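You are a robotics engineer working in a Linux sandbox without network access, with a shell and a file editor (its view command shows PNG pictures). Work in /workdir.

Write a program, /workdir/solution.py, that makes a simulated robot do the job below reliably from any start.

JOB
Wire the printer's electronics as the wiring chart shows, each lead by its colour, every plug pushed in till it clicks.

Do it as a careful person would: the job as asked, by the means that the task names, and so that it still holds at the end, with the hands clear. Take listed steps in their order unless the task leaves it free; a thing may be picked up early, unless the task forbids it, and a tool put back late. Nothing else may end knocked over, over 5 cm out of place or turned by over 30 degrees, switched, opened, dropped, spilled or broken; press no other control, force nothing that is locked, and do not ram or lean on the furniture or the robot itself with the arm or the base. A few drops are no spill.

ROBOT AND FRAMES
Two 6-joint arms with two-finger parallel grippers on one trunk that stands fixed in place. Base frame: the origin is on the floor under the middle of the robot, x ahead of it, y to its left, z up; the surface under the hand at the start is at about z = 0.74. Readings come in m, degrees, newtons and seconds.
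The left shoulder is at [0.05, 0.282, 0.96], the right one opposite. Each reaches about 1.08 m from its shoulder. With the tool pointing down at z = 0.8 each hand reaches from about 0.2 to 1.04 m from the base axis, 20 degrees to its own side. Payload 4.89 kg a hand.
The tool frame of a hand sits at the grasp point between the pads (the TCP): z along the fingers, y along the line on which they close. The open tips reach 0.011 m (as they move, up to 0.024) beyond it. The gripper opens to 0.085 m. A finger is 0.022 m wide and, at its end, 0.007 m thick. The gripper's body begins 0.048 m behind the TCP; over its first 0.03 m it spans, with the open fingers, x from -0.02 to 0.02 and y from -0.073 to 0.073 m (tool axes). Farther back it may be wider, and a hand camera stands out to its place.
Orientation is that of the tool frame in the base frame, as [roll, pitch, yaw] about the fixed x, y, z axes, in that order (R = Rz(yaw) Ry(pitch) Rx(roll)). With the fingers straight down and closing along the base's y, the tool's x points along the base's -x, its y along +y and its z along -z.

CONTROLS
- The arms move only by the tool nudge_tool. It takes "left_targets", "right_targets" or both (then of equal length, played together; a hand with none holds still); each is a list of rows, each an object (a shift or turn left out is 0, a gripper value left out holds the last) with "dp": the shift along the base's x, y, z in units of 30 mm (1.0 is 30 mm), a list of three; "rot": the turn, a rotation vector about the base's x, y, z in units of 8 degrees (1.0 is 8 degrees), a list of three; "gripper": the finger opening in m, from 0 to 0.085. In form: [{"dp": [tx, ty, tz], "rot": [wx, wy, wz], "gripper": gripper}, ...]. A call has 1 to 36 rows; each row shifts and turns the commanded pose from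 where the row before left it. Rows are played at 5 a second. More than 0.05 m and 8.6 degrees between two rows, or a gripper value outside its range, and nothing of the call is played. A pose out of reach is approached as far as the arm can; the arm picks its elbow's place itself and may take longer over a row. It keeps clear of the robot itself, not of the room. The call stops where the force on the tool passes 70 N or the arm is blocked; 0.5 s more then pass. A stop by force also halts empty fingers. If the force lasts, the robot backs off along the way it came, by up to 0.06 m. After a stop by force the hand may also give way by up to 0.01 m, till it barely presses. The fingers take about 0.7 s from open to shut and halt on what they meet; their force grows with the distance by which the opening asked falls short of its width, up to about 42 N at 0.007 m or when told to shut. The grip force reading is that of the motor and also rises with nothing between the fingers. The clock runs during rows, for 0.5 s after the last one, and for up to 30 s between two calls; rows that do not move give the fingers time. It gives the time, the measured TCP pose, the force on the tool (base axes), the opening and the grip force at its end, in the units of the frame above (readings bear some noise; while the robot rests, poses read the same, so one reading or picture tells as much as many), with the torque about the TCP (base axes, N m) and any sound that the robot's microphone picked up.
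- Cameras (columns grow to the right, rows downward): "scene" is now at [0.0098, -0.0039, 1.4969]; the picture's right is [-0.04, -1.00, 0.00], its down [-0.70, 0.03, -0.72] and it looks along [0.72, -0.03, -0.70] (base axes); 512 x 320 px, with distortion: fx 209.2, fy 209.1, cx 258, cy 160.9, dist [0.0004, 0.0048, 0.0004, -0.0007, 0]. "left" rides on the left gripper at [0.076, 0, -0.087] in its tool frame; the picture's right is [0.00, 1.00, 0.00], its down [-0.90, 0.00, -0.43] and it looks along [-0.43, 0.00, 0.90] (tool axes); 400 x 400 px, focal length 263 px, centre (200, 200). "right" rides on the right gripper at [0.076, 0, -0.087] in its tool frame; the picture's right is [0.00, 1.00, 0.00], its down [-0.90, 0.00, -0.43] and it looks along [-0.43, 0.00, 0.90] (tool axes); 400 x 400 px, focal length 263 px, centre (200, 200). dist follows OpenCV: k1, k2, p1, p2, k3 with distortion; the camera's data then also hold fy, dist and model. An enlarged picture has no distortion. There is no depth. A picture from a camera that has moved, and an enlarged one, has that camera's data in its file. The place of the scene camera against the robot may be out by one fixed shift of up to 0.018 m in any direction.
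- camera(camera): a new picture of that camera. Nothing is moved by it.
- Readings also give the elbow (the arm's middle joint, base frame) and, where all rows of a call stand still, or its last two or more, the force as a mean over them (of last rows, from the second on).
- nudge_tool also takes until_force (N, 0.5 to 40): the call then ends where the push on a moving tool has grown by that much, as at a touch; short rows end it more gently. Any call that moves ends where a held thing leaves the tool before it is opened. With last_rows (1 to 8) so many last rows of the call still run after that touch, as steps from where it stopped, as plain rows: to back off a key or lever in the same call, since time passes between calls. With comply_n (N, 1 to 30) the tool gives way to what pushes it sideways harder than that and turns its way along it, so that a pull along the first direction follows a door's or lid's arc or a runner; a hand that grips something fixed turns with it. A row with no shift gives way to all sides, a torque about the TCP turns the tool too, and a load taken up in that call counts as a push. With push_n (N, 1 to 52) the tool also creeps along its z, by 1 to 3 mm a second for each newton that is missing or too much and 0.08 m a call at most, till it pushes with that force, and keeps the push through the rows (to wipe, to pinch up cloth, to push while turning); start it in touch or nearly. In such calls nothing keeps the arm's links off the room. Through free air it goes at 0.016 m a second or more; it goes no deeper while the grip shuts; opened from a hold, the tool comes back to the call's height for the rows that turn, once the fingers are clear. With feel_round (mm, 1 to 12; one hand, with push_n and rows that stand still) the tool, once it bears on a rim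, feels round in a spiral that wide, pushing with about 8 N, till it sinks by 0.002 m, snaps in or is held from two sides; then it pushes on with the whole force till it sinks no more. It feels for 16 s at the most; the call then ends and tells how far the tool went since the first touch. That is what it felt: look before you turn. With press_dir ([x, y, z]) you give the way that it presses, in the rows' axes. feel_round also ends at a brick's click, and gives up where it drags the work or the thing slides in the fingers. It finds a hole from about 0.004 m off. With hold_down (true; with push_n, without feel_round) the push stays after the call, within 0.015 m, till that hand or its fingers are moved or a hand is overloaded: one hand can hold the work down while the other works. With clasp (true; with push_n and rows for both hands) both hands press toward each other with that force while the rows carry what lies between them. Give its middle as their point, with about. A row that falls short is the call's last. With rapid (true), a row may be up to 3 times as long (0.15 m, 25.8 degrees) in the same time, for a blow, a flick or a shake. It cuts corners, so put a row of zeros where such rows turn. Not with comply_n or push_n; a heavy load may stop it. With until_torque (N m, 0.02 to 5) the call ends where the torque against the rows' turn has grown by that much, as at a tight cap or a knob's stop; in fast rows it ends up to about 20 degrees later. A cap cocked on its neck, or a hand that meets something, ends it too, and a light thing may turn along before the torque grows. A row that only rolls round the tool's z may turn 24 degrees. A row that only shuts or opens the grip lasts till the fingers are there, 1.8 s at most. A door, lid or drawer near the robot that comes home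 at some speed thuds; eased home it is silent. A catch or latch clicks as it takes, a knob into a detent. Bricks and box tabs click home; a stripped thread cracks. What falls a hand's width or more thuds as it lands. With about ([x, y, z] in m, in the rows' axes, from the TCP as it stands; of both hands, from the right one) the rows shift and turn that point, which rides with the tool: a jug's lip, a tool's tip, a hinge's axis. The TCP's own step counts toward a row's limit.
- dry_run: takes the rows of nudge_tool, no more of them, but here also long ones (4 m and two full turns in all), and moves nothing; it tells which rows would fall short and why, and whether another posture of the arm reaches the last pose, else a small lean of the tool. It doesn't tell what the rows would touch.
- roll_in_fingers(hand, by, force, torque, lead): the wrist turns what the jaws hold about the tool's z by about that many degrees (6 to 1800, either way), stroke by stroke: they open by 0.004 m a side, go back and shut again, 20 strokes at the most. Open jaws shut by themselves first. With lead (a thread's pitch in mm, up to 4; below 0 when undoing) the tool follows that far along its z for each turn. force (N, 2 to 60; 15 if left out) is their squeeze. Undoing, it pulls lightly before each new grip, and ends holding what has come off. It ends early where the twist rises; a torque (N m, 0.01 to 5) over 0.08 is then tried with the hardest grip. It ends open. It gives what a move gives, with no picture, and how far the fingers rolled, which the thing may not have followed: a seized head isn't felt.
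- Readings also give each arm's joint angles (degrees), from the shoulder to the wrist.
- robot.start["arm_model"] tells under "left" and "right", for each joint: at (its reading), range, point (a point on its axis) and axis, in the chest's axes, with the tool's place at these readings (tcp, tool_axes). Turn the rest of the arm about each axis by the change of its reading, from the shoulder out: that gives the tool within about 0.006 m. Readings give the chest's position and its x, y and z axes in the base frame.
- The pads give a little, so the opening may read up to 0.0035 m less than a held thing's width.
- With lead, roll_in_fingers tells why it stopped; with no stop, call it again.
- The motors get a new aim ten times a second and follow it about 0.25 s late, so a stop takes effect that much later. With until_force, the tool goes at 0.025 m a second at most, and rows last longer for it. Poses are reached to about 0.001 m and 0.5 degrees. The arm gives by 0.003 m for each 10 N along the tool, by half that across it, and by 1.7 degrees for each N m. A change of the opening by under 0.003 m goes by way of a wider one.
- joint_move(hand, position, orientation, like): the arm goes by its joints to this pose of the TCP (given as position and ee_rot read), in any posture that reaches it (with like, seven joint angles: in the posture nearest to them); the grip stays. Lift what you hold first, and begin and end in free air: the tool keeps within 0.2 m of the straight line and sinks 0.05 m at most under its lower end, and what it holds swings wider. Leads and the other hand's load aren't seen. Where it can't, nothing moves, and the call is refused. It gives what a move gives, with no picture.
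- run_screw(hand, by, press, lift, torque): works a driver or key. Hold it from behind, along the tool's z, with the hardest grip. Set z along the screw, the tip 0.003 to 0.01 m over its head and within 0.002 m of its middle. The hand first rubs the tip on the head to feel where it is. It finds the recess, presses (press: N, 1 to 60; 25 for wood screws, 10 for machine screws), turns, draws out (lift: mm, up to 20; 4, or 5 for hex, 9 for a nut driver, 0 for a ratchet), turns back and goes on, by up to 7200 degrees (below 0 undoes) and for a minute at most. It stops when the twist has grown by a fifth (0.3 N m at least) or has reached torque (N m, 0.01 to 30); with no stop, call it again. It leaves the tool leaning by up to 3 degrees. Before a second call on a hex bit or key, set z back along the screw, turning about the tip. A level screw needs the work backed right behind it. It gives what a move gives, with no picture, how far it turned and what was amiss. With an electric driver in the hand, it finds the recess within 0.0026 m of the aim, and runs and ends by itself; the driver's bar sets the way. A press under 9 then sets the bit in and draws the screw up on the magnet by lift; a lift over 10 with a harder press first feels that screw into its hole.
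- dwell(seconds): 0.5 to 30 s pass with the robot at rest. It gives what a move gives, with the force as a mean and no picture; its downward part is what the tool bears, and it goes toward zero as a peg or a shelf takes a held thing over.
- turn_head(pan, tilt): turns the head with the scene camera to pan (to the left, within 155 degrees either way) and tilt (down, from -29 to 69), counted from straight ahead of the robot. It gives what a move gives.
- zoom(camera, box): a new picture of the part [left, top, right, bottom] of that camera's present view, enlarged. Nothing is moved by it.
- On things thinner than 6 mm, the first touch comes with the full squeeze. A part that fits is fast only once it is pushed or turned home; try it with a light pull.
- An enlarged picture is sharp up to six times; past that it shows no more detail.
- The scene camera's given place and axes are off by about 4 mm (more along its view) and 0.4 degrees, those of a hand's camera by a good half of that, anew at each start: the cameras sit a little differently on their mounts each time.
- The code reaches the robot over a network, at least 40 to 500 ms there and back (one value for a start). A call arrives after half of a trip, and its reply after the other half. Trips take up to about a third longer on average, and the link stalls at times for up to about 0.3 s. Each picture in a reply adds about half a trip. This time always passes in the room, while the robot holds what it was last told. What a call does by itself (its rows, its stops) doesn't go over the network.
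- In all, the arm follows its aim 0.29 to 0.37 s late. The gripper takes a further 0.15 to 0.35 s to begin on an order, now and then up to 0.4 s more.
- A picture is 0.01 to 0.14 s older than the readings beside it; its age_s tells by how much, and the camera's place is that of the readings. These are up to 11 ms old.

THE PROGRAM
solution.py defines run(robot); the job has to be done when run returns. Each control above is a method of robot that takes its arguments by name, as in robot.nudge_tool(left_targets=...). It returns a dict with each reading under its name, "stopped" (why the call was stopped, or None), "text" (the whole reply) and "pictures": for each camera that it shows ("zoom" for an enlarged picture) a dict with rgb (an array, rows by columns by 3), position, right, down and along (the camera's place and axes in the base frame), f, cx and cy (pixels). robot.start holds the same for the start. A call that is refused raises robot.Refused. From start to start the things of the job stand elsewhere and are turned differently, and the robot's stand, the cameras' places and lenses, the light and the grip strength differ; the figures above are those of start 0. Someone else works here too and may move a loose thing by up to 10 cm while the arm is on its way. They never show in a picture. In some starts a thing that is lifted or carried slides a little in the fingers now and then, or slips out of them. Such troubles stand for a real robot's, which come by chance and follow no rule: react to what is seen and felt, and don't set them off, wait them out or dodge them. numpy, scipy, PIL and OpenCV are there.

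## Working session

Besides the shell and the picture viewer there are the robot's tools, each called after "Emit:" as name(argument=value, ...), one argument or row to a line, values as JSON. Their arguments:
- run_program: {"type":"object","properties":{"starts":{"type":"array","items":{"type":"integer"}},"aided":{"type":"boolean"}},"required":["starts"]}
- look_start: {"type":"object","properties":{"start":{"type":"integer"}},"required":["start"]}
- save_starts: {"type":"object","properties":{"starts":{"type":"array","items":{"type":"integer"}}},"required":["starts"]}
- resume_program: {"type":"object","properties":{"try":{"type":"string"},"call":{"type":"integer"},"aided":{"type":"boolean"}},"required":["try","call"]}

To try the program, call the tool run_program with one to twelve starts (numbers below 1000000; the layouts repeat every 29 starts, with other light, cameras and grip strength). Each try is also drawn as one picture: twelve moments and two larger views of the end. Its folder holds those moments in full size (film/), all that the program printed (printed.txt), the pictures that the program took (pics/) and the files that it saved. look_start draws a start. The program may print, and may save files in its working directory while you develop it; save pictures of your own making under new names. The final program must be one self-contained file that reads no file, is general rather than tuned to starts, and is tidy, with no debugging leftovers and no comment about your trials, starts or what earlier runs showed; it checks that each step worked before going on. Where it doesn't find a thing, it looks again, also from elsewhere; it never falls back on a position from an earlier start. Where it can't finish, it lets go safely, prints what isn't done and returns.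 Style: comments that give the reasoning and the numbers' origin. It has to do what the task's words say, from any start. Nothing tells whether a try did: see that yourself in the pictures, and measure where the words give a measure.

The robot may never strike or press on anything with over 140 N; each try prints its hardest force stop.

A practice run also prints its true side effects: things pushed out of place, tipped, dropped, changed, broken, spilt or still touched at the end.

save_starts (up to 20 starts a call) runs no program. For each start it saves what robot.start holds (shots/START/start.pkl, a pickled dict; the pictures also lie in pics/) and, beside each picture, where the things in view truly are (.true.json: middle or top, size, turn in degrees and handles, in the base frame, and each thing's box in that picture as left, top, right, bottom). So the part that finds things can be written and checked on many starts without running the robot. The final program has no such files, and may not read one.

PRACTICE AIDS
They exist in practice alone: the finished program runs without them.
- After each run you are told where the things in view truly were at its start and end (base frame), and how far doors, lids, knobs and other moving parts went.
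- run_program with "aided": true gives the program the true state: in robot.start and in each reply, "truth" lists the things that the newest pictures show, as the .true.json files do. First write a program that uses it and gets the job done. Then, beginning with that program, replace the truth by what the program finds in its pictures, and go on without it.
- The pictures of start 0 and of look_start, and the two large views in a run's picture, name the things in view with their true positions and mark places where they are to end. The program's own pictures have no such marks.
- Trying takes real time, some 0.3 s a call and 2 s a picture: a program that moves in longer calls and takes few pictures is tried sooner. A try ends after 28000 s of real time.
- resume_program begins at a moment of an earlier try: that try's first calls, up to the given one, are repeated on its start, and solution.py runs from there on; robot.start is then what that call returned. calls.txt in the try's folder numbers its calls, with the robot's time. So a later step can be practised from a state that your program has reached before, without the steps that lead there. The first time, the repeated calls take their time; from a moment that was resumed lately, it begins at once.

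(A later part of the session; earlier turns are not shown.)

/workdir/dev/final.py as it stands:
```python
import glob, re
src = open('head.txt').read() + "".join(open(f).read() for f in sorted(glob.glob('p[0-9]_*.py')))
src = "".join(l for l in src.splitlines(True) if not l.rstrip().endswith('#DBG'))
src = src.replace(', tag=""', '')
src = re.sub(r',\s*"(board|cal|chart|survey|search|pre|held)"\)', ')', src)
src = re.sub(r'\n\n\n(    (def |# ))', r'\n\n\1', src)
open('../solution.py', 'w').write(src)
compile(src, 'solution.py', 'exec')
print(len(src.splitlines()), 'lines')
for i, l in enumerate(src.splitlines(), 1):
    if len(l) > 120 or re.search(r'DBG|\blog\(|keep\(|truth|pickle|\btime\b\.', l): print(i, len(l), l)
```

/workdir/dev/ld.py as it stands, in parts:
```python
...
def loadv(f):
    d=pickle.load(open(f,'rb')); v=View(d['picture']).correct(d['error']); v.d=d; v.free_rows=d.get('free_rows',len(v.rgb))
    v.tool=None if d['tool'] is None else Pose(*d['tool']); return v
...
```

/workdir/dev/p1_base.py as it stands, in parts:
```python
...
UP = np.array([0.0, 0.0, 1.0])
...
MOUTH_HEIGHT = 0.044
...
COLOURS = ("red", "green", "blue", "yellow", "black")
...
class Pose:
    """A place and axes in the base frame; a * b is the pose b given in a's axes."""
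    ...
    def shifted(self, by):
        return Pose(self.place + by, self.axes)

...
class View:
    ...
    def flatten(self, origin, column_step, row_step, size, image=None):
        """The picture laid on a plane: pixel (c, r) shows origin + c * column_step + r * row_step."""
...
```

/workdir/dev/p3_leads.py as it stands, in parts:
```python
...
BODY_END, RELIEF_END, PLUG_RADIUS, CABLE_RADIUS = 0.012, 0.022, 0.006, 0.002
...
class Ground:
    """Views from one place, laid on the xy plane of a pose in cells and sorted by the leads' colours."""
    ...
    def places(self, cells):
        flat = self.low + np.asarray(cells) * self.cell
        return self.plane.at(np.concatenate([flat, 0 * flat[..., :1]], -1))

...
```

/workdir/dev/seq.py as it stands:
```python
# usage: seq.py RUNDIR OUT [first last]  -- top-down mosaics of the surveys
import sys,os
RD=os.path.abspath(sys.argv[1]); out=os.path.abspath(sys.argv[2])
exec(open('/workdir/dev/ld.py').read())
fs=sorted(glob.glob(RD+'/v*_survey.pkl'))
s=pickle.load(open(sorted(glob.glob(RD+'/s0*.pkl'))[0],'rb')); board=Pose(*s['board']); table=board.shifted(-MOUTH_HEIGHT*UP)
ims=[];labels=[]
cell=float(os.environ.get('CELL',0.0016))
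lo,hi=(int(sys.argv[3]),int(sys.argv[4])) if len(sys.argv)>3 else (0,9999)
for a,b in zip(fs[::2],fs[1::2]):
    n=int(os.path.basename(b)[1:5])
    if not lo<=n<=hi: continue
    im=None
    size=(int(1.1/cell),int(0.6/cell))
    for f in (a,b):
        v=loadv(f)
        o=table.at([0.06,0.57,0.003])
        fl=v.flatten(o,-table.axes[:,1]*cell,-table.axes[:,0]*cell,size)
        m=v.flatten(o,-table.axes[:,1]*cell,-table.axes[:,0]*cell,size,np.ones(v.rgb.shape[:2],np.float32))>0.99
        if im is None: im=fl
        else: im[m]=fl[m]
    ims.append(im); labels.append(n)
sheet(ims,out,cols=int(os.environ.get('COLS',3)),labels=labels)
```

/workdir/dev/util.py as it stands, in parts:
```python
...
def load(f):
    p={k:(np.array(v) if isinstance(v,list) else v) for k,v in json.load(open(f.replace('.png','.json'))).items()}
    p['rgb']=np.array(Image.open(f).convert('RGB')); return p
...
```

Emit:
run_program(
  starts=[107,108,109,110,111,112,113,114,115,116,117,118],
  aided=true,
)

```text
start 107: the program ran to its end; ended at 665 s after 269 calls; force stops 0; side effects: none; picture: runs/034_start107/film.png
truly, at the start (base frame, m): red lead middle [0.825, -0.323, 0.743]; red plug middle [0.771, -0.221, 0.746], turned 18.0 degrees; red plug middle [0.809, -0.209, 0.746], turned 18.0 degrees; green lead middle [0.651, 0.048, 0.743]; green plug middle [0.663, -0.072, 0.746], turned -168.0 degrees; green plug middle [0.696, -0.051, 0.746], turned -168.0 degrees; blue lead middle [0.751, 0.001, 0.743]; blue plug middle [0.793, -0.1, 0.746], turned -146.0 degrees; blue plug middle [0.832, -0.087, 0.746], turned -143.0 degrees; yellow lead middle [0.579, 0.122, 0.743]; yellow plug middle [0.584, 0.006, 0.746], turned -168.0 degrees; yellow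 plug middle [0.623, 0.015, 0.746], turned -166.0 degrees; black lead middle [0.64, -0.375, 0.743]; black plug middle [0.696, -0.275, 0.746], turned -39.0 degrees; black plug middle [0.727, -0.3, 0.746], turned -39.0 degrees
truly, at the end (base frame, m): red lead middle [0.763, 0.008, 0.769]; red plug middle [0.862, -0.07, 0.784], turned -90.0 degrees; red plug middle [0.862, 0.1, 0.784], turned -90.0 degrees; green lead middle [0.791, 0.099, 0.759]; green plug middle [0.862, 0.23, 0.784], turned -90.0 degrees; green plug middle [0.862, -0.03, 0.784], turned -90.0 degrees; blue lead middle [0.755, -0.192, 0.758]; blue plug middle [0.862, -0.24, 0.784], turned -90.0 degrees; blue plug middle [0.862, -0.15, 0.784], turned -90.0 degrees; yellow lead middle [0.768, -0.216, 0.768]; yellow plug middle [0.863, -0.11, 0.784], turned -90.0 degrees; yellow plug middle [0.863, -0.325, 0.784], turned -90.0 degrees; black lead middle [0.769, 0.088, 0.763]; black plug middle [0.863, 0.01, 0.784], turned -91.0 degrees; black plug middle [0.862, 0.165, 0.783], turned -89.0 degrees
The insert step of the blue lead failed (out of reach).
All ten plugs have clicked in.

start 108: the program ran to its end; ended at 691 s after 296 calls; force stops 0; side effects: none; picture: runs/034_start108/film.png
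truly, at the start (base frame, m): red lead middle [0.646, -0.044, 0.743]; red plug middle [0.656, 0.07, 0.746], turned -15.0 degrees; red plug middle [0.695, 0.06, 0.746], turned -15.0 degrees; green lead middle [0.532, 0.18, 0.743]; green plug middle [0.531, 0.065, 0.746], turned -170.0 degrees; green plug middle [0.571, 0.071, 0.746], turned -170.0 degrees; blue lead middle [0.75, 0.329, 0.743]; blue plug middle [0.724, 0.22, 0.746], turned 171.0 degrees; blue plug middle [0.764, 0.214, 0.746], turned 171.0 degrees; yellow lead middle [0.538, 0.337, 0.743]; yellow plug middle [0.484, 0.232, 0.746], turned 163.0 degrees; yellow plug middle [0.526, 0.223, 0.746], turned 162.0 degrees; black lead middle [0.535, -0.122, 0.743]; black plug middle [0.508, -0.01, 0.746], turned 3.0 degrees; black plug middle [0.548, -0.008, 0.746], turned 3.0 degrees
truly, at the end (base frame, m): red lead middle [0.672, 0.166, 0.763]; red plug middle [0.762, 0.08, 0.784], turned -90.0 degrees; red plug middle [0.762, 0.25, 0.784], turned -90.0 degrees; green lead middle [0.675, 0.251, 0.761]; green plug middle [0.762, 0.12, 0.784], turned -90.0 degrees; green plug middle [0.762, 0.38, 0.784], turned -90.0 degrees; blue lead middle [0.655, -0.053, 0.758]; blue plug middle [0.762, -0.09, 0.783], turned -90.0 degrees; blue plug middle [0.762, 0.0, 0.783], turned -90.0 degrees; yellow lead middle [0.67, -0.066, 0.765]; yellow plug middle [0.763, 0.04, 0.783], turned -90.0 degrees; yellow plug middle [0.763, -0.175, 0.784], turned -90.0 degrees; black lead middle [0.657, 0.232, 0.762]; black plug middle [0.763, 0.315, 0.784], turned -89.0 degrees; black plug middle [0.763, 0.16, 0.784], turned -90.0 degrees
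All ten plugs have clicked in.

start 109: the program ran to its end; ended at 1119 s after 377 calls; force stops 0; side effects: none; picture: runs/034_start109/film.png
truly, at the start (base frame, m): red lead middle [0.741, -0.132, 0.743]; red plug middle [0.687, -0.041, 0.746], turned 39.0 degrees; red plug middle [0.718, -0.016, 0.746], turned 39.0 degrees; green lead middle [0.575, 0.109, 0.743]; green plug middle [0.54, 0.001, 0.746], turned -149.0 degrees; green plug middle [0.575, 0.021, 0.746], turned -149.0 degrees; blue lead middle [0.67, 0.172, 0.743]; blue plug middle [0.685, 0.058, 0.746], turned -162.0 degrees; blue plug middle [0.724, 0.07, 0.746], turned -162.0 degrees; yellow lead middle [0.516, 0.195, 0.743]; yellow plug middle [0.507, 0.079, 0.746], turned -174.0 degrees; yellow plug middle [0.547, 0.083, 0.746], turned -174.0 degrees; black lead middle [0.671, -0.217, 0.743]; black plug middle [0.642, -0.105, 0.746], turned 4.0 degrees; black plug middle [0.682, -0.102, 0.746], turned 4.0 degrees
truly, at the end (base frame, m): red lead middle [0.675, 0.062, 0.76]; red plug middle [0.762, -0.02, 0.784], turned -90.0 degrees; red plug middle [0.762, 0.15, 0.784], turned -90.0 degrees; green lead middle [0.714, 0.157, 0.772]; green plug middle [0.762, 0.02, 0.784], turned -90.0 degrees; green plug middle [0.762, 0.28, 0.784], turned 90.0 degrees; blue lead middle [0.656, -0.152, 0.763]; blue plug middle [0.762, -0.19, 0.785], turned -90.0 degrees; blue plug middle [0.762, -0.1, 0.784], turned -90.0 degrees; yellow lead middle [0.69, -0.174, 0.769]; yellow plug middle [0.764, -0.06, 0.784], turned -90.0 degrees; black lead middle [0.658, 0.14, 0.759]; black plug middle [0.763, 0.215, 0.784], turned -90.0 degrees; black plug middle [0.763, 0.06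, 0.784], turned -90.0 degrees
The tow step of the black lead failed (caught).
The press step of the blue lead failed (fallen out).
The insert step of the green lead failed (out of reach).
All ten plugs have clicked in.

start 110: the program ran to its end; ended at 611 s after 263 calls; force stops 0; side effects: none; picture: runs/034_start110/film.png
truly, at the start (base frame, m): red lead middle [0.842, -0.08, 0.743]; red plug middle [0.791, 0.015, 0.746], turned 33.0 degrees; red plug middle [0.825, 0.037, 0.746], turned 33.0 degrees; green lead middle [0.735, 0.19, 0.743]; green plug middle [0.799, 0.103, 0.746], turned -148.0 degrees; green plug middle [0.832, 0.125, 0.746], turned -148.0 degrees; blue lead middle [0.853, 0.326, 0.743]; blue plug middle [0.828, 0.218, 0.746], turned 169.0 degrees; blue plug middle [0.867, 0.21, 0.746], turned 170.0 degrees; yellow lead middle [0.724, 0.377, 0.743]; yellow plug middle [0.707, 0.263, 0.746], turned -178.0 degrees; yellow plug middle [0.747, 0.264, 0.746], turned -178.0 degrees; black lead middle [0.598, -0.083, 0.743]; black plug middle [0.646, 0.022, 0.746], turned -35.0 degrees; black plug middle [0.679, -0.002, 0.746], turned -35.0 degrees
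truly, at the end (base frame, m): red lead middle [0.762, 0.225, 0.775]; red plug middle [0.862, 0.13, 0.784], turned -90.0 degrees; red plug middle [0.862, 0.3, 0.784], turned 90.0 degrees; green lead middle [0.778, 0.301, 0.762]; green plug middle [0.862, 0.43, 0.784], turned 90.0 degrees; green plug middle [0.862, 0.17, 0.784], turned -90.0 degrees; blue lead middle [0.755, 0.004, 0.766]; blue plug middle [0.862, 0.05, 0.784], turned -90.0 degrees; blue plug middle [0.862, -0.04, 0.784], turned -90.0 degrees; yellow lead middle [0.764, -0.017, 0.766]; yellow plug middle [0.863, -0.125, 0.784], turned -90.0 degrees; yellow plug middle [0.864, 0.09, 0.784], turned -90.0 degrees; black lead middle [0.758, 0.272, 0.767]; black plug middle [0.863, 0.365, 0.784], turned -90.0 degrees; black plug middle [0.863, 0.21, 0.784], turned -90.0 degrees
All ten plugs have clicked in.

start 111: the program ran to its end; ended at 666 s after 260 calls; force stops 0; side effects: none; picture: runs/034_start111/film.png
truly, at the start (base frame, m): red lead middle [0.742, -0.166, 0.743]; red plug middle [0.737, -0.05, 0.746], turned -10.0 degrees; red plug middle [0.777, -0.057, 0.746], turned -10.0 degrees; green lead middle [0.691, 0.042, 0.743]; green plug middle [0.65, -0.065, 0.746], turned 169.0 degrees; green plug middle [0.689, -0.073, 0.746], turned 169.0 degrees; blue lead middle [0.785, 0.17, 0.743]; blue plug middle [0.819, 0.061, 0.746], turned -153.0 degrees; blue plug middle [0.854, 0.079, 0.746], turned -153.0 degrees; yellow lead middle [0.653, 0.186, 0.743]; yellow plug middle [0.6, 0.083, 0.746], turned 163.0 degrees; yellow plug middle [0.638, 0.071, 0.746], turned 163.0 degrees; black lead middle [0.68, -0.293, 0.743]; black plug middle [0.673, -0.177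, 0.746], turned -7.0 degrees; black plug middle [0.713, -0.182, 0.746], turned -7.0 degrees
truly, at the end (base frame, m): red lead middle [0.762, 0.067, 0.771]; red plug middle [0.862, -0.02, 0.784], turned -90.0 degrees; red plug middle [0.862, 0.15, 0.784], turned -90.0 degrees; green lead middle [0.783, 0.151, 0.766]; green plug middle [0.862, 0.28, 0.784], turned -90.0 degrees; green plug middle [0.862, 0.02, 0.784], turned -90.0 degrees; blue lead middle [0.756, -0.135, 0.765]; blue plug middle [0.862, -0.1, 0.784], turned -90.0 degrees; blue plug middle [0.862, -0.19, 0.784], turned -90.0 degrees; yellow lead middle [0.765, -0.169, 0.764]; yellow plug middle [0.863, -0.275, 0.784], turned -90.0 degrees; yellow plug middle [0.864, -0.06, 0.784], turned -90.0 degrees; black lead middle [0.771, 0.136, 0.773]; black plug middle [0.863, 0.215, 0.784], turned -90.0 degrees; black plug middle [0.863, 0.06, 0.784], turned -90.0 degrees
All ten plugs have clicked in.

start 112: the program ran to its end; ended at 658 s after 273 calls; force stops 0; side effects: none; picture: runs/034_start112/film.png
truly, at the start (base frame, m): red lead middle [0.748, -0.193, 0.743]; red plug middle [0.715, -0.086, 0.746], turned 13.0 degrees; red plug middle [0.754, -0.077, 0.746], turned 13.0 degrees; green lead middle [0.554, 0.157, 0.743]; green plug middle [0.513, 0.049, 0.746], turned 172.0 degrees; green plug middle [0.553, 0.043, 0.746], turned 172.0 degrees; blue lead middle [0.69, 0.344, 0.743]; blue plug middle [0.719, 0.233, 0.746], turned -155.0 degrees; blue plug middle [0.755, 0.25, 0.746], turned -155.0 degrees; yellow lead middle [0.548, 0.381, 0.743]; yellow plug middle [0.553, 0.265, 0.746], turned -167.0 degrees; yellow plug middle [0.592, 0.274, 0.746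], turned -167.0 degrees; black lead middle [0.52, -0.188, 0.743]; black plug middle [0.561, -0.08, 0.746], turned -31.0 degrees; black plug middle [0.596, -0.101, 0.746], turned -31.0 degrees
truly, at the end (base frame, m): red lead middle [0.659, 0.171, 0.762]; red plug middle [0.762, 0.25, 0.784], turned -90.0 degrees; red plug middle [0.762, 0.08, 0.784], turned -90.0 degrees; green lead middle [0.675, 0.252, 0.761]; green plug middle [0.762, 0.12, 0.784], turned -90.0 degrees; green plug middle [0.762, 0.38, 0.784], turned -90.0 degrees; blue lead middle [0.654, -0.045, 0.759]; blue plug middle [0.762, -0.09, 0.784], turned -90.0 degrees; blue plug middle [0.762, 0.0, 0.784], turned -90.0 degrees; yellow lead middle [0.671, -0.068, 0.764]; yellow plug middle [0.764, 0.04, 0.784], turned -90.0 degrees; yellow plug middle [0.763, -0.175, 0.784], turned -90.0 degrees; black lead middle [0.675, 0.239, 0.769]; black plug middle [0.763, 0.315, 0.784], turned -90.0 degrees; black plug middle [0.763, 0.16, 0.784], turned -90.0 degrees
All ten plugs have clicked in.

start 113: the program ran to its end; ended at 796 s after 322 calls; force stops 0; side effects: none; picture: runs/034_start113/film.png
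truly, at the start (base frame, m): red lead middle [0.799, -0.333, 0.743]; red plug middle [0.759, -0.234, 0.746], turned 28.0 degrees; red plug middle [0.795, -0.215, 0.746], turned 28.0 degrees; green lead middle [0.664, 0.007, 0.743]; green plug middle [0.625, -0.098, 0.746], turned 164.0 degrees; green plug middle [0.663, -0.109, 0.746], turned 163.0 degrees; blue lead middle [0.696, 0.157, 0.743]; blue plug middle [0.706, 0.04, 0.746], turned -144.0 degrees; blue plug middle [0.738, 0.063, 0.746], turned -144.0 degrees; yellow lead middle [0.667, 0.264, 0.743]; yellow plug middle [0.598, 0.17, 0.746], turned 154.0 degrees; yellow plug middle [0.634, 0.152, 0.746], turned 154.0 degrees; black lead middle [0.646, -0.305, 0.743]; black plug middle [0.575, -0.215, 0.746], turned 28.0 degrees; black plug middle [0.61, -0.196, 0.746], turned 28.0 degrees
truly, at the end (base frame, m): red lead middle [0.71, 0.026, 0.761]; red plug middle [0.812, 0.1, 0.784], turned -90.0 degrees; red plug middle [0.812, -0.07, 0.784], turned -90.0 degrees; green lead middle [0.724, 0.099, 0.763]; green plug middle [0.812, -0.03, 0.784], turned -90.0 degrees; green plug middle [0.812, 0.23, 0.784], turned -90.0 degrees; blue lead middle [0.71, -0.167, 0.76]; blue plug middle [0.812, -0.24, 0.784], turned -90.0 degrees; blue plug middle [0.812, -0.15, 0.784], turned -90.0 degrees; yellow lead middle [0.721, -0.219, 0.764]; yellow plug middle [0.814, -0.11, 0.784], turned -90.0 degrees; yellow plug middle [0.813, -0.325, 0.784], turned -90.0 degrees; black lead middle [0.707, 0.091, 0.768]; black plug middle [0.813, 0.01, 0.784], turned -90.0 degrees; black plug middle [0.813, 0.165, 0.784], turned -90.0 degrees
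The clear step of the yellow lead failed (slipped out).
Something fell while the yellow lead was handled.
All ten plugs have clicked in.

start 114: the program ran to its end; ended at 776 s after 306 calls; force stops 0; side effects: none; picture: runs/034_start114/film.png
truly, at the start (base frame, m): red lead middle [0.782, -0.006, 0.743]; red plug middle [0.764, 0.107, 0.746], turned -1.0 degrees; red plug middle [0.804, 0.107, 0.746], turned -1.0 degrees; green lead middle [0.671, 0.159, 0.743]; green plug middle [0.663, 0.044, 0.746], turned -175.0 degrees; green plug middle [0.702, 0.048, 0.746], turned -175.0 degrees; blue lead middle [0.838, 0.333, 0.743]; blue plug middle [0.791, 0.235, 0.746], turned 153.0 degrees; blue plug middle [0.827, 0.217, 0.746], turned 153.0 degrees; yellow lead middle [0.76, 0.381, 0.743]; yellow plug middle [0.691, 0.287, 0.746], turned 154.0 degrees; yellow plug middle [0.727, 0.269, 0.746], turned 154.0 degrees; black lead middle [0.723, -0.215, 0.743]; black plug middle [0.656, -0.121, 0.746], turned 25.0 degrees; black plug middle [0.692, -0.104, 0.746], turned 25.0 degrees
truly, at the end (base frame, m): red lead middle [0.769, 0.21, 0.758]; red plug middle [0.862, 0.13, 0.784], turned -90.0 degrees; red plug middle [0.862, 0.3, 0.784], turned -90.0 degrees; green lead middle [0.791, 0.305, 0.774]; green plug middle [0.862, 0.17, 0.784], turned -90.0 degrees; green plug middle [0.862, 0.43, 0.784], turned -90.0 degrees; blue lead middle [0.756, -0.012, 0.758]; blue plug middle [0.862, -0.04, 0.784], turned -90.0 degrees; blue plug middle [0.862, 0.05, 0.783], turned -90.0 degrees; yellow lead middle [0.77, -0.016, 0.766]; yellow plug middle [0.863, 0.09, 0.784], turned -90.0 degrees; yellow plug middle [0.863, -0.125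, 0.784], turned -90.0 degrees; black lead middle [0.758, 0.287, 0.759]; black plug middle [0.863, 0.365, 0.784], turned -90.0 degrees; black plug middle [0.863, 0.21, 0.784], turned -90.0 degrees
The insert step of the red lead failed (on its side).
The insert step of the red lead failed (on its side).
All ten plugs have clicked in.

start 115: the program ran to its end; ended at 667 s after 266 calls; force stops 0; side effects: none; picture: runs/034_start115/film.png
truly, at the start (base frame, m): red lead middle [0.781, -0.138, 0.743]; red plug middle [0.739, -0.031, 0.746], turned 11.0 degrees; red plug middle [0.779, -0.023, 0.746], turned 11.0 degrees; green lead middle [0.591, 0.158, 0.743]; green plug middle [0.646, 0.057, 0.746], turned -142.0 degrees; green plug middle [0.677, 0.082, 0.746], turned -142.0 degrees; blue lead middle [0.784, 0.212, 0.743]; blue plug middle [0.769, 0.099, 0.746], turned -178.0 degrees; blue plug middle [0.809, 0.1, 0.746], turned -178.0 degrees; yellow lead middle [0.632, 0.382, 0.743]; yellow plug middle [0.591, 0.274, 0.746], turned 169.0 degrees; yellow plug middle [0.63, 0.266, 0.746], turned 169.0 degrees; black lead middle [0.599, -0.225, 0.743]; black plug middle [0.614, -0.11, 0.746], turned -17.0 degrees; black plug middle [0.652, -0.122, 0.746], turned -17.0 degrees
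truly, at the end (base frame, m): red lead middle [0.711, 0.219, 0.771]; red plug middle [0.812, 0.13, 0.784], turned -90.0 degrees; red plug middle [0.812, 0.3, 0.784], turned -90.0 degrees; green lead middle [0.741, 0.3, 0.76]; green plug middle [0.812, 0.43, 0.784], turned -90.0 degrees; green plug middle [0.812, 0.17, 0.784], turned -90.0 degrees; blue lead middle [0.704, 0.001, 0.761]; blue plug middle [0.812, -0.04, 0.784], turned -90.0 degrees; blue plug middle [0.812, 0.05, 0.784], turned -90.0 degrees; yellow lead middle [0.716, -0.019, 0.761]; yellow plug middle [0.813, -0.125, 0.784], turned -90.0 degrees; yellow plug middle [0.814, 0.09, 0.784], turned -90.0 degrees; black lead middle [0.707, 0.287, 0.762]; black plug middle [0.813, 0.365, 0.784], turned -90.0 degrees; black plug middle [0.813, 0.21, 0.784], turned -90.0 degrees
All ten plugs have clicked in.

start 116: the program ran to its end; ended at 653 s after 262 calls; force stops 0; side effects: none; picture: runs/034_start116/film.png
truly, at the start (base frame, m): red lead middle [0.708, -0.095, 0.743]; red plug middle [0.76, 0.007, 0.746], turned -37.0 degrees; red plug middle [0.792, -0.016, 0.746], turned -37.0 degrees; green lead middle [0.658, 0.145, 0.743]; green plug middle [0.657, 0.03, 0.746], turned -171.0 degrees; green plug middle [0.696, 0.037, 0.746], turned -171.0 degrees; blue lead middle [0.796, 0.171, 0.743]; blue plug middle [0.809, 0.057, 0.746], turned -164.0 degrees; blue plug middle [0.847, 0.068, 0.746], turned -164.0 degrees; yellow lead middle [0.766, 0.307, 0.743]; yellow plug middle [0.697, 0.214, 0.746], turned 153.0 degrees; yellow plug middle [0.732, 0.196, 0.746], turned 154.0 degrees; black lead middle [0.685, -0.206, 0.744]; black plug middle [0.61, -0.117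, 0.746], turned 30.0 degrees; black plug middle [0.645, -0.099, 0.746], turned 28.0 degrees
truly, at the end (base frame, m): red lead middle [0.759, 0.166, 0.761]; red plug middle [0.862, 0.25, 0.784], turned -90.0 degrees; red plug middle [0.862, 0.08, 0.784], turned -90.0 degrees; green lead middle [0.775, 0.251, 0.761]; green plug middle [0.862, 0.12, 0.784], turned -90.0 degrees; green plug middle [0.862, 0.38, 0.784], turned -90.0 degrees; blue lead middle [0.755, -0.041, 0.758]; blue plug middle [0.862, -0.09, 0.784], turned -90.0 degrees; blue plug middle [0.862, 0.0, 0.784], turned -90.0 degrees; yellow lead middle [0.772, -0.068, 0.762]; yellow plug middle [0.863, 0.04, 0.784], turned -90.0 degrees; yellow plug middle [0.863, -0.175, 0.784], turned -90.0 degrees; black lead middle [0.757, 0.235, 0.761]; black plug middle [0.863, 0.315, 0.784], turned -90.0 degrees; black plug middle [0.863, 0.16, 0.784], turned -90.0 degrees
All ten plugs have clicked in.

start 117: the program ran to its end; ended at 826 s after 304 calls; force stops 0; side effects: none; picture: runs/034_start117/film.png
truly, at the start (base frame, m): red lead middle [0.824, -0.159, 0.743]; red plug middle [0.817, -0.044, 0.746], turned -7.0 degrees; red plug middle [0.857, -0.049, 0.746], turned -7.0 degrees; green lead middle [0.686, 0.089, 0.743]; green plug middle [0.657, -0.021, 0.746], turned 175.0 degrees; green plug middle [0.697, -0.025, 0.746], turned 175.0 degrees; blue lead middle [0.789, 0.15, 0.743]; blue plug middle [0.748, 0.043, 0.746], turned 169.0 degrees; blue plug middle [0.787, 0.036, 0.746], turned 169.0 degrees; yellow lead middle [0.561, 0.197, 0.743]; yellow plug middle [0.592, 0.085, 0.746], turned -154.0 degrees; yellow plug middle [0.628, 0.102, 0.746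], turned -154.0 degrees; black lead middle [0.668, -0.273, 0.743]; black plug middle [0.679, -0.158, 0.746], turned -15.0 degrees; black plug middle [0.717, -0.169, 0.746], turned -15.0 degrees
truly, at the end (base frame, m): red lead middle [0.759, 0.066, 0.762]; red plug middle [0.862, 0.15, 0.785], turned -90.0 degrees; red plug middle [0.862, -0.02, 0.784], turned -90.0 degrees; green lead middle [0.791, 0.149, 0.76]; green plug middle [0.862, 0.28, 0.784], turned -90.0 degrees; green plug middle [0.862, 0.02, 0.784], turned -90.0 degrees; blue lead middle [0.754, -0.145, 0.759]; blue plug middle [0.862, -0.19, 0.784], turned -90.0 degrees; blue plug middle [0.862, -0.1, 0.784], turned -90.0 degrees; yellow lead middle [0.765, -0.168, 0.764]; yellow plug middle [0.863, -0.275, 0.784], turned -90.0 degrees; yellow plug middle [0.864, -0.06, 0.784], turned -90.0 degrees; black lead middle [0.758, 0.136, 0.769]; black plug middle [0.863, 0.06, 0.784], turned -90.0 degrees; black plug middle [0.863, 0.215, 0.784], turned -90.0 degrees
All ten plugs have clicked in.

start 118: the program ran to its end; ended at 684 s after 250 calls; force stops 0; side effects: none; picture: runs/034_start118/film.png
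truly, at the start (base frame, m): red lead middle [0.786, -0.164, 0.743]; red plug middle [0.739, -0.06, 0.746], turned 17.0 degrees; red plug middle [0.777, -0.049, 0.746], turned 17.0 degrees; green lead middle [0.614, 0.127, 0.743]; green plug middle [0.603, 0.013, 0.746], turned -176.0 degrees; green plug middle [0.643, 0.016, 0.746], turned -175.0 degrees; blue lead middle [0.647, 0.164, 0.743]; blue plug middle [0.694, 0.06, 0.746], turned -147.0 degrees; blue plug middle [0.726, 0.082, 0.746], turned -145.0 degrees; yellow lead middle [0.513, 0.222, 0.743]; yellow plug middle [0.533, 0.107, 0.746], turned -160.0 degrees; yellow plug middle [0.571, 0.121, 0.746], turned -160.0 degrees; black lead middle [0.594, -0.279, 0.743]; black plug middle [0.638, -0.172, 0.746], turned -33.0 degrees; black plug middle [0.672, -0.194, 0.746], turned -33.0 degrees
truly, at the end (base frame, m): red lead middle [0.709, 0.12, 0.767]; red plug middle [0.812, 0.03, 0.784], turned -90.0 degrees; red plug middle [0.812, 0.2, 0.784], turned 90.0 degrees; green lead middle [0.741, 0.199, 0.759]; green plug middle [0.812, 0.33, 0.784], turned -90.0 degrees; green plug middle [0.812, 0.07, 0.784], turned -90.0 degrees; blue lead middle [0.706, -0.084, 0.765]; blue plug middle [0.812, -0.05, 0.784], turned -90.0 degrees; blue plug middle [0.812, -0.141, 0.784], turned -90.0 degrees; yellow lead middle [0.715, -0.118, 0.764]; yellow plug middle [0.813, -0.225, 0.784], turned -90.0 degrees; yellow plug middle [0.814, -0.01, 0.784], turned -90.0 degrees; black lead middle [0.724, 0.21, 0.778]; black plug middle [0.813, 0.11, 0.784], turned -90.0 degrees; black plug middle [0.813, 0.265, 0.784], turned -90.0 degrees
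All ten plugs have clicked in.
```

```bash
cd /workdir/dev; python3 final.py; ./show.sh -q ../runs/034_start1{07,08,10,11,12,13,14,15,16,17,18}; ./show.sh ../runs/034_start109; CELL=0.0022 COLS=3 python3 seq.py ../runs/034_start109 /tmp/a.png 0 400
```

```text
1674 lines
139 50     logs = np.log(np.asarray(rgb, np.float32) + 4)
== ../runs/034_start107
#130 insert blue r20 Z -> out of reach
#159 insert blue r20 Z MOTOR e1.4/0.26 e1.2/0.84
#204 insert black l20 RELAY err(0.4 -0.7 -1.3 p0) held(0.2 0. -1.3 t89)
 steps 12 t 664.2
== ../runs/034_start108
#26 clear blue l20  w16.8
#153 insert blue l20 Z MOTOR (p-4 r0) held(0.4 -0.1 -0.8 t94)
#173 insert blue r20 Z held(0.6 0.6 -0.4 t94)
#255 insert yellow l20 EXTRUDER (p-6 r-1)
 steps 15 t 690.6
== ../runs/034_start110
#26 clear blue l20  w16.8
#86 insert green l20 Y MOTOR (p5 r-2)
#104 insert red l10 X err(0.8 1.3 0. p0)
#124 insert red l20 X MOTOR (p-9 r0) err(0.4 1.4 0.3 p-0)
#165 insert blue r20 Z err(0.3 1.4 0.8 p2)
#182 insert black l20 HEAT err(0.7 28.3 0. p0)
#224 insert yellow l30 EXTRUDER e-2.2/0.18
 steps 12 t 610.6
== ../runs/034_start111
#220 insert yellow r20 EXTRUDER err(-0.2 1.3 0.9 p1)
 steps 12 t 665.9
== ../runs/034_start112
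#143 insert blue l20 Z MOTOR (p-4 r0)
#164 insert blue r20 Z p-7.6! felt [0.0005 -0.0002 0.0001 | -0.3 -3.2 -0.6] True
#245 insert yellow r20 EXT (p-4 r-1)
 steps 13 t 657.7
== ../runs/034_start113
#64 clear yellow l20  <thud#72> -> slipped out
#106 insert red r20 X MOTOR (p-6 r1)
#226 insert green l20 Y (p-6 r-1)
#243 insert yellow r20 EXTRUDER (p-5 r-1)
 steps 16 t 795.4
== ../runs/034_start114
#84 insert blue r20 Z held(0.7 -0.3 -0.7 t94)
#141 insert red l20 X (p-3 r87) w12.0 roll-60.0 -> on its side
#155 insert red l20 X (p-4 r87) w12.5 roll50.0 -> on its side
#169 insert red l10 X (p-5 r-3)
#265 insert yellow l20 EXT (p-5 r-2)
#285 insert yellow l30 EXTRUDER e-2.2/0.22
 steps 15 t 775.2
== ../runs/034_start115
#148 insert yellow l20 EXTRUDER held(-0.4 -0.1 1.1 t89)
#186 insert blue l20 Z MOTOR (p-4 r0)
 steps 12 t 666.0
== ../runs/034_start116
#204 insert black l20 RELAY err(0.5 -0.2 -1.1 p0) held(1.3 0.4 -1.3 t90)
 steps 12 t 652.4
== ../runs/034_start117
#87 insert red r30 X MOTOR e-1.6/0.86 p-2.9! felt [-0.0000 0.0003 0.0009 | -0.4 -4.6 -1.1] True
#272 insert yellow r20 EXT held(0.7 -0.4 1.1 t90)
 steps 15 t 824.2
== ../runs/034_start118
#107 insert red l20 X MOTOR (p-14 r0)
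#127 insert blue r20 Z err(-0.2 -0.2 1. p4)
 steps 11 t 682.8
== ../runs/034_start109
#26 clear blue r20 
#45 clear red l10 
#64 insert blue r20 Z
#85 insert blue r20 Z MOTOR
#104 tow black r0  -> caught
#115 press blue r20 Z MOTOR -> fallen out
#125 press blue r20 Z
#135 tow blue r0 
#146 insert blue r20 Z MOTOR
#164 tow black r0 
#175 clear black l20 
#194 clear green r20 
#213 insert red l20 X MOTOR
#233 insert red l20 X
#250 insert yellow l20 EXT
#275 insert yellow l30 EXTRUDER
#292 insert green l10 Y MOTOR -> out of reach
#299 insert green r10 Y
#319 insert green l20 Y MOTOR
#336 insert black l20 RELAY
#356 insert black l20 HEAT (p-6 r0)
 steps 21 t 1117.3
```

View /tmp/a.png

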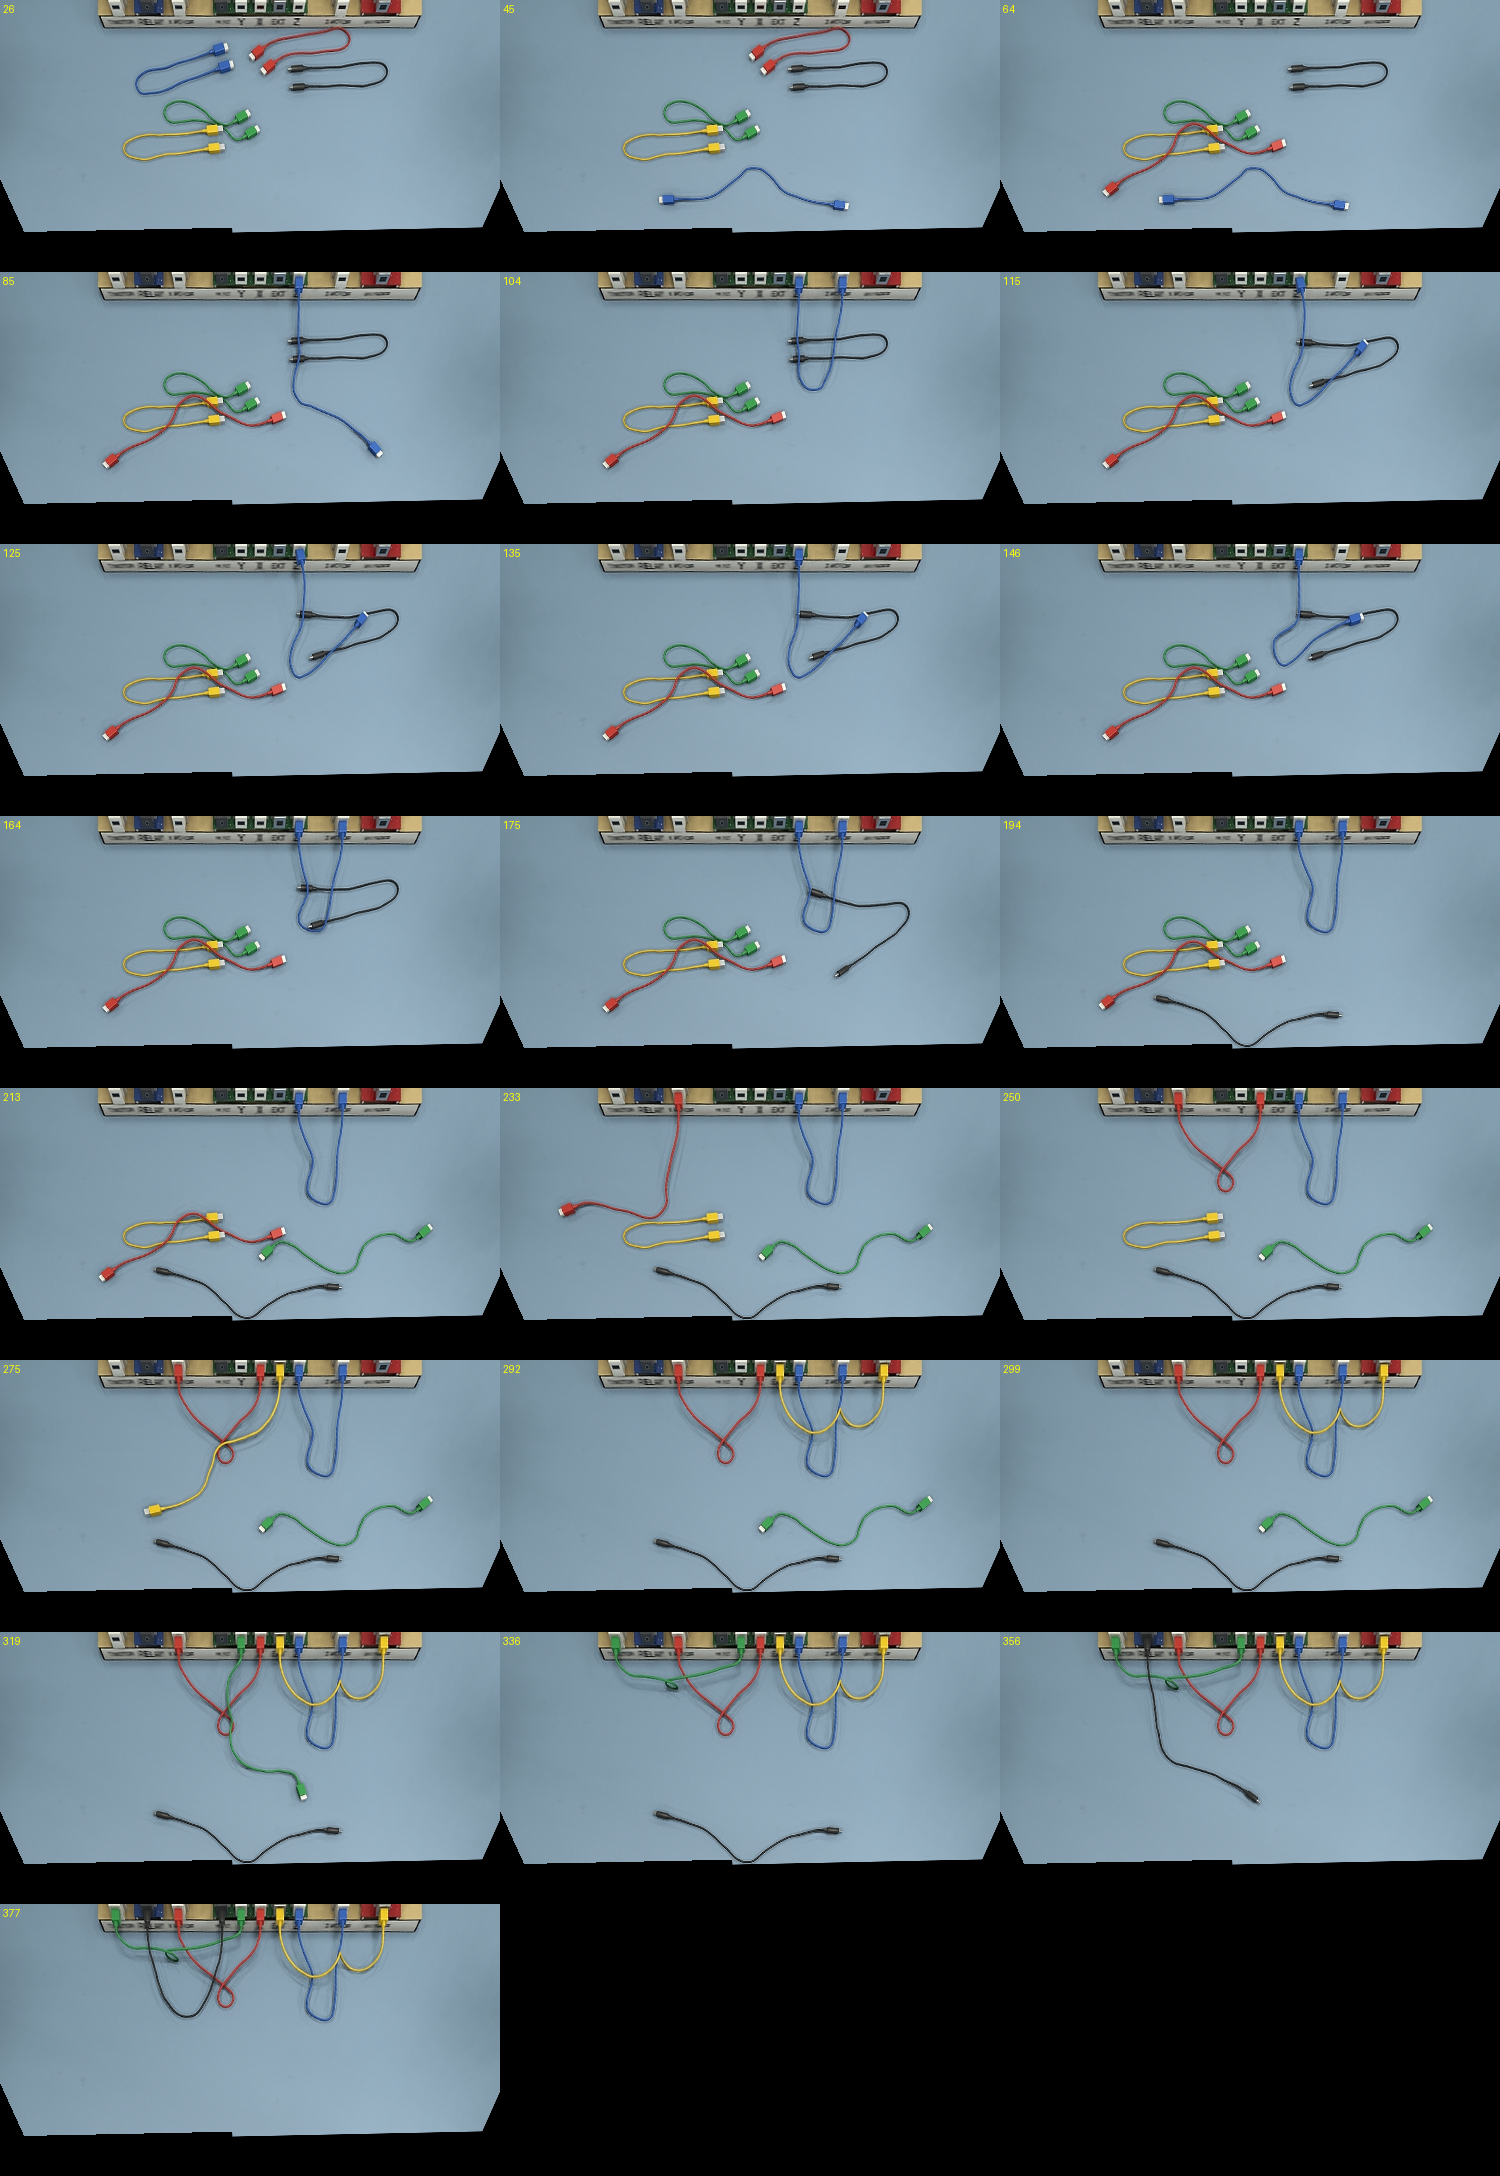

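```bash
cd /workdir/dev; grep -E "agenda|plugs|STEP" ../runs/034_start109/log.txt | sed -n 1,18p | cut -c1-250;  awk '/^STEP #104 /,/^RESULT/' ../runs/034_start109/log.txt | cut -c1-260; awk '/^STEP #64 /,/^RESULT/' ../runs/034_start113/log.txt | cut -c1-260 | tail -9
```

```text
  agenda [(0.31, 'blue', 'clear'), (0.69, 'red', 'clear'), (0.7, 'black', 'clear'), (0.79, 'green', 'clear')] []
  plugs blue [([-0.0511 0.0898 0.0060 | -71.2 0.0 0.0], 8, 0.0), ([-0.0891 0.0776 0.0060 | -70.7 0.0 0.0], 8, 0.0)]
STEP #26 clear blue right 20 cost 0.45 thing [-0.0891 0.0776 0.0060 | -70.7 0.0 0.0] goal [-0.3800 0.2000 0.0640 | 90.0 0.0 0.0] over [-0.3800 -0.1400 0.4300 | 90.0 0.0 0.0] cpu 1.3
  agenda [(0.29, 'green', 'clear'), (0.29, 'red', 'clear'), (0.3, 'green', 'in'), (0.34, 'yellow', 'clear')] [('blue', 'black')]
  plugs red [([-0.0568 0.0040 0.0060 | 127.7 0.0 0.0], 4, 0.0), ([-0.0882 -0.0210 0.0060 | 127.7 0.0 0.0], 7, 0.0)]
STEP #45 clear red left 10 cost 2.25 thing [-0.0882 -0.0210 0.0060 | 127.7 0.0 0.0] goal [-0.2600 -0.0400 0.0640 | -75.0 0.0 0.0] over [-0.3480 0.2884 0.4300 | -75.0 0.0 0.0] cpu 1.3
  agenda [(1.0, 'blue', 'in'), (1.16, 'red', 'in'), (1.7, 'black', 'clear'), (1.78, 'green', 'clear')] [('red', 'green'), ('red', 'yellow'), ('blue', 'black')]
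  plugs blue [([-0.3800 0.1992 0.0060 | 92.1 0.0 0.0], 6, 0.0), ([-0.3923 -0.1738 0.0060 | -97.4 0.0 0.0], 7, 0.0)]
STEP #64 insert blue right 20 cost 0.59 thing [-0.3923 -0.1738 0.0060 | -97.4 0.0 0.0] goal Z over [-0.3156 -0.2356 0.4300 | 45.0 0.0 0.0] cpu 1.5
  agenda [(-3.0, 'blue', 'in'), (0.83, 'black', 'clear'), (1.16, 'red', 'in'), (1.43, 'black', 'in')] [('red', 'green'), ('red', 'yellow')]
  plugs blue [([-0.3294 -0.2513 0.0060 | -137.1 0.0 0.0], 4, 0.0)]
STEP #85 insert blue right 20 cost 0.31 thing [-0.3294 -0.2513 0.0060 | -137.1 0.0 0.0] goal Z MOTOR over [] cpu 0.9
  agenda [(0.84, 'black', 'clear'), (1.17, 'red', 'in'), (1.44, 'black', 'in'), (1.79, 'green', 'clear')] [('red', 'green'), ('red', 'yellow')]
  plugs black [([-0.0933 -0.0826 0.0060 | 93.3 0.0 0.0], 7, 2.5), ([-0.1333 -0.0857 0.0060 | 93.7 0.0 0.0], 8, 2.5)]
STEP #104 tow black right 0 cost 1.91 thing [-0.1284 -0.1404 0.0020 | 88.7 0.0 0.0] goal [-0.2345 -0.2464 0.0020 | 88.7 0.0 0.0] over () cpu 3.4
STEP #115 press blue right 20 cost 0.00 thing [-0.1600 -0.1430 0.1100 | 0.0 0.0 0.0] goal Z MOTOR over () cpu 0.2
STEP #125 press blue right 20 cost 0.00 thing [-0.1600 -0.0800 0.1100 | 0.0 0.0 0.0] goal Z over () cpu 0.2
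  agenda [(-3.0, 'blue', 'in'), (0.83, 'black', 'clear'), (1.16, 'red', 'in'), (1.43, 'black', 'in')] [('red', 'green'), ('red', 'yellow')]
STEP #104 tow black right 0 cost 1.91 thing [-0.1284 -0.1404 0.0020 | 88.7 0.0 0.0] goal [-0.2345 -0.2464 0.0020 | 88.7 0.0 0.0] over () cpu 3.4
   #105 t=282.4 right 13 [0.6457 -0.1647 0.8538 | 88.5 0.1 -0.0] F [ 0.4 -0.1 -0.3] open 0.0127  
   #106 picture right pre [141, 121, 262, 241] 
  cable [0.0002 0.0006 0.0000 | 4.2 0.0 0.0]
   #107 t=285.3 right 5 [0.6455 -0.1622 0.7776 | 92.8 0.1 -0.1] F [-0.1  0.2  0. ] open 0.0127  
   #108 t=287.6 right 6 [0.6449 -0.1624 0.7643 | 92.8 0.1 -0.1] F [1.  0.  0.6] open 0.0127 {'until_force': 2} ["stopped in row 6 (right hand): the force on the tool changed by as much as was asked; the commanded pose now lies on the row's line, as far along a
   #109 t=289.9 right 3 [0.6450 -0.1623 0.7642 | 92.8 0.1 -0.1] F [0.3 0.1 0. ] open 0.0029  
   #110 t=295.1 right 16 [0.5964 -0.2122 0.7889 | 92.8 0.1 -0.1] F [ 0.9 -0.1 -0.6] open 0.0029 {'until_force': 4} ["stopped in row 8 (right hand): the force on the tool changed by as much as was asked; the commanded pose now lies on the row's line, as far alo
   #111 t=297.3 right 3 [0.5967 -0.2118 0.7887 | 92.9 0.1 -0.2] F [2.3 1.4 1.7] open 0.0135  
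RESULT tow black caught
  fits [([0.5984 0.1706 0.7455 | -116.5 0.2 -2.0], 1.105), ([0.5984 0.1705 0.7455 | -116.5 0.1 -1.8], 1.107), ([0.5984 0.1706 0.7455 | -116.5 0.2 -1.9], 1.105), ([0.6002 0.1728 0.7466 | -114.8 1.5 104.3], 0.972), ([0.5998 0.1723 0.7470 | -115.7 1.9 -42.5], 0.9
  seen [-0.0001 -0.0004 0.0000 | -2.0 0.0 0.0] [('yellow', 1.1, 1.0, 0), ('yellow', 1.12, 1.0, 0)] TRUE ['[ 0.2 -0.1  0. ] y1 t90 z[0.74, 0.752]']
   #69 t=147.9 left 4 [0.6022 0.1804 0.7813 | -116.6 19.9 0.0] F [-0.5  0.4  0.1] open 0.0237  
   #70 t=149.9 left 6 [0.6032 0.1804 0.7678 | -116.6 19.9 0.1] F [0.7 0.4 0.4] open 0.0237 {'until_force': 5} 
   #71 t=151.9 left 3 [0.6031 0.1804 0.7678 | -116.6 19.9 0.1] F [-0.5 -0.4  1. ] open 0.0161  
  gripped [0.5984 0.1705 0.7460 | -116.5 0.0 0.0] 0.0161 above 0.0005
   #72 t=154.1 left 20 [0.6049 0.1859 0.9126 | -95.3 23.4 -0.2] F [ 2.5 -0.7 -1.7] open 0.0  ['heard: thud', 'stopped in row 9 (left hand): the held thing left the tool; the commanded pose is now the measured one']
   #73 t=156.1 left 3 [0.6034 0.1857 0.9140 | -96.2 23.2 0.1] F [-0.9 -0.3  0.8] open 0.0238  
RESULT clear yellow slipped out
```

```bash
cd /workdir/dev; cat > /tmp/t.py <<'E'
exec(open('/workdir/dev/ld.py').read())
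log=lambda *a:None
from PIL import Image, ImageDraw
out=[]
for RD in sorted(glob.glob('/workdir/runs/034_*')+glob.glob('/workdir/runs/029_*')):
    for f in sorted(glob.glob(RD+'/s[0-9]*.pkl'))[:8]:
        n=int(f[-8:-4]); s=pickle.load(open(f,'rb')); board=Pose(*s['board'])
        if any(k in s['plugged'] for k in ('HEAT','RELAY')): continue
        table=board.shifted(-MOUTH_HEIGHT*UP)
        views=[loadv(RD+'/v%04d_survey.pkl'%k) for k in (n-1,n)]
        g=Ground(views, table.shifted(CABLE_RADIUS * UP), [-0.47, -0.6], [0.03, 0.62], 0.001, table)
        lab,N=ndimage.label(g.leads['black'])
        others=np.any([g.leads[c] for c in COLOURS[:4]],0)
        dist=ndimage.distance_transform_edt(~others)
        flat=None
        for i in range(1,N+1):
            m=lab==i; a=g.maps['black'][m].sum()
            free=[g.maps['black'][m&(dist>r)&(g.depth>0.008)].sum() for r in (3,5,8)]
            if a<400:
                if flat is None:
                    lay=g.places([0, 0]), g.plane.axes[:, 1] * g.cell, g.plane.axes[:, 0] * g.cell, g.seen.shape[::-1]
                    flat=np.maximum(*[v.flatten(*lay) for v in views]); flat=np.pad(flat,((40,40),(40,40),(0,0)))
                c=np.argwhere(m).mean(0).astype(int)
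                crop=flat[c[0]:c[0]+80,c[1]:c[1]+80].copy(); mm=np.pad(m,40)[c[0]:c[0]+80,c[1]:c[1]+80]
                c2=crop.copy(); c2[mm]=(255,0,255)
                out.append((a,free,RD[-8:],n,np.concatenate([crop,c2],1)[::-1]))
pickle.dump(out,open('/tmp/blk.pkl','wb'))
print(len(out))
out.sort(key=lambda o:o[1][1])
sel=out[::max(1,len(out)//96)][:104]
im=Image.new('RGB',(8*160,13*92))
for i,o in enumerate(sel):
    im.paste(Image.fromarray(o[4]),((i%8)*160,(i//8)*92+12)); ImageDraw.Draw(im).text(((i%8)*160,(i//8)*92),'%d: %d %d %d %s'%(o[0],*o[1],o[2][-3:]),fill='yellow')
im.save('/tmp/a.png')
E
python3 /tmp/t.py
```

```text
134
```

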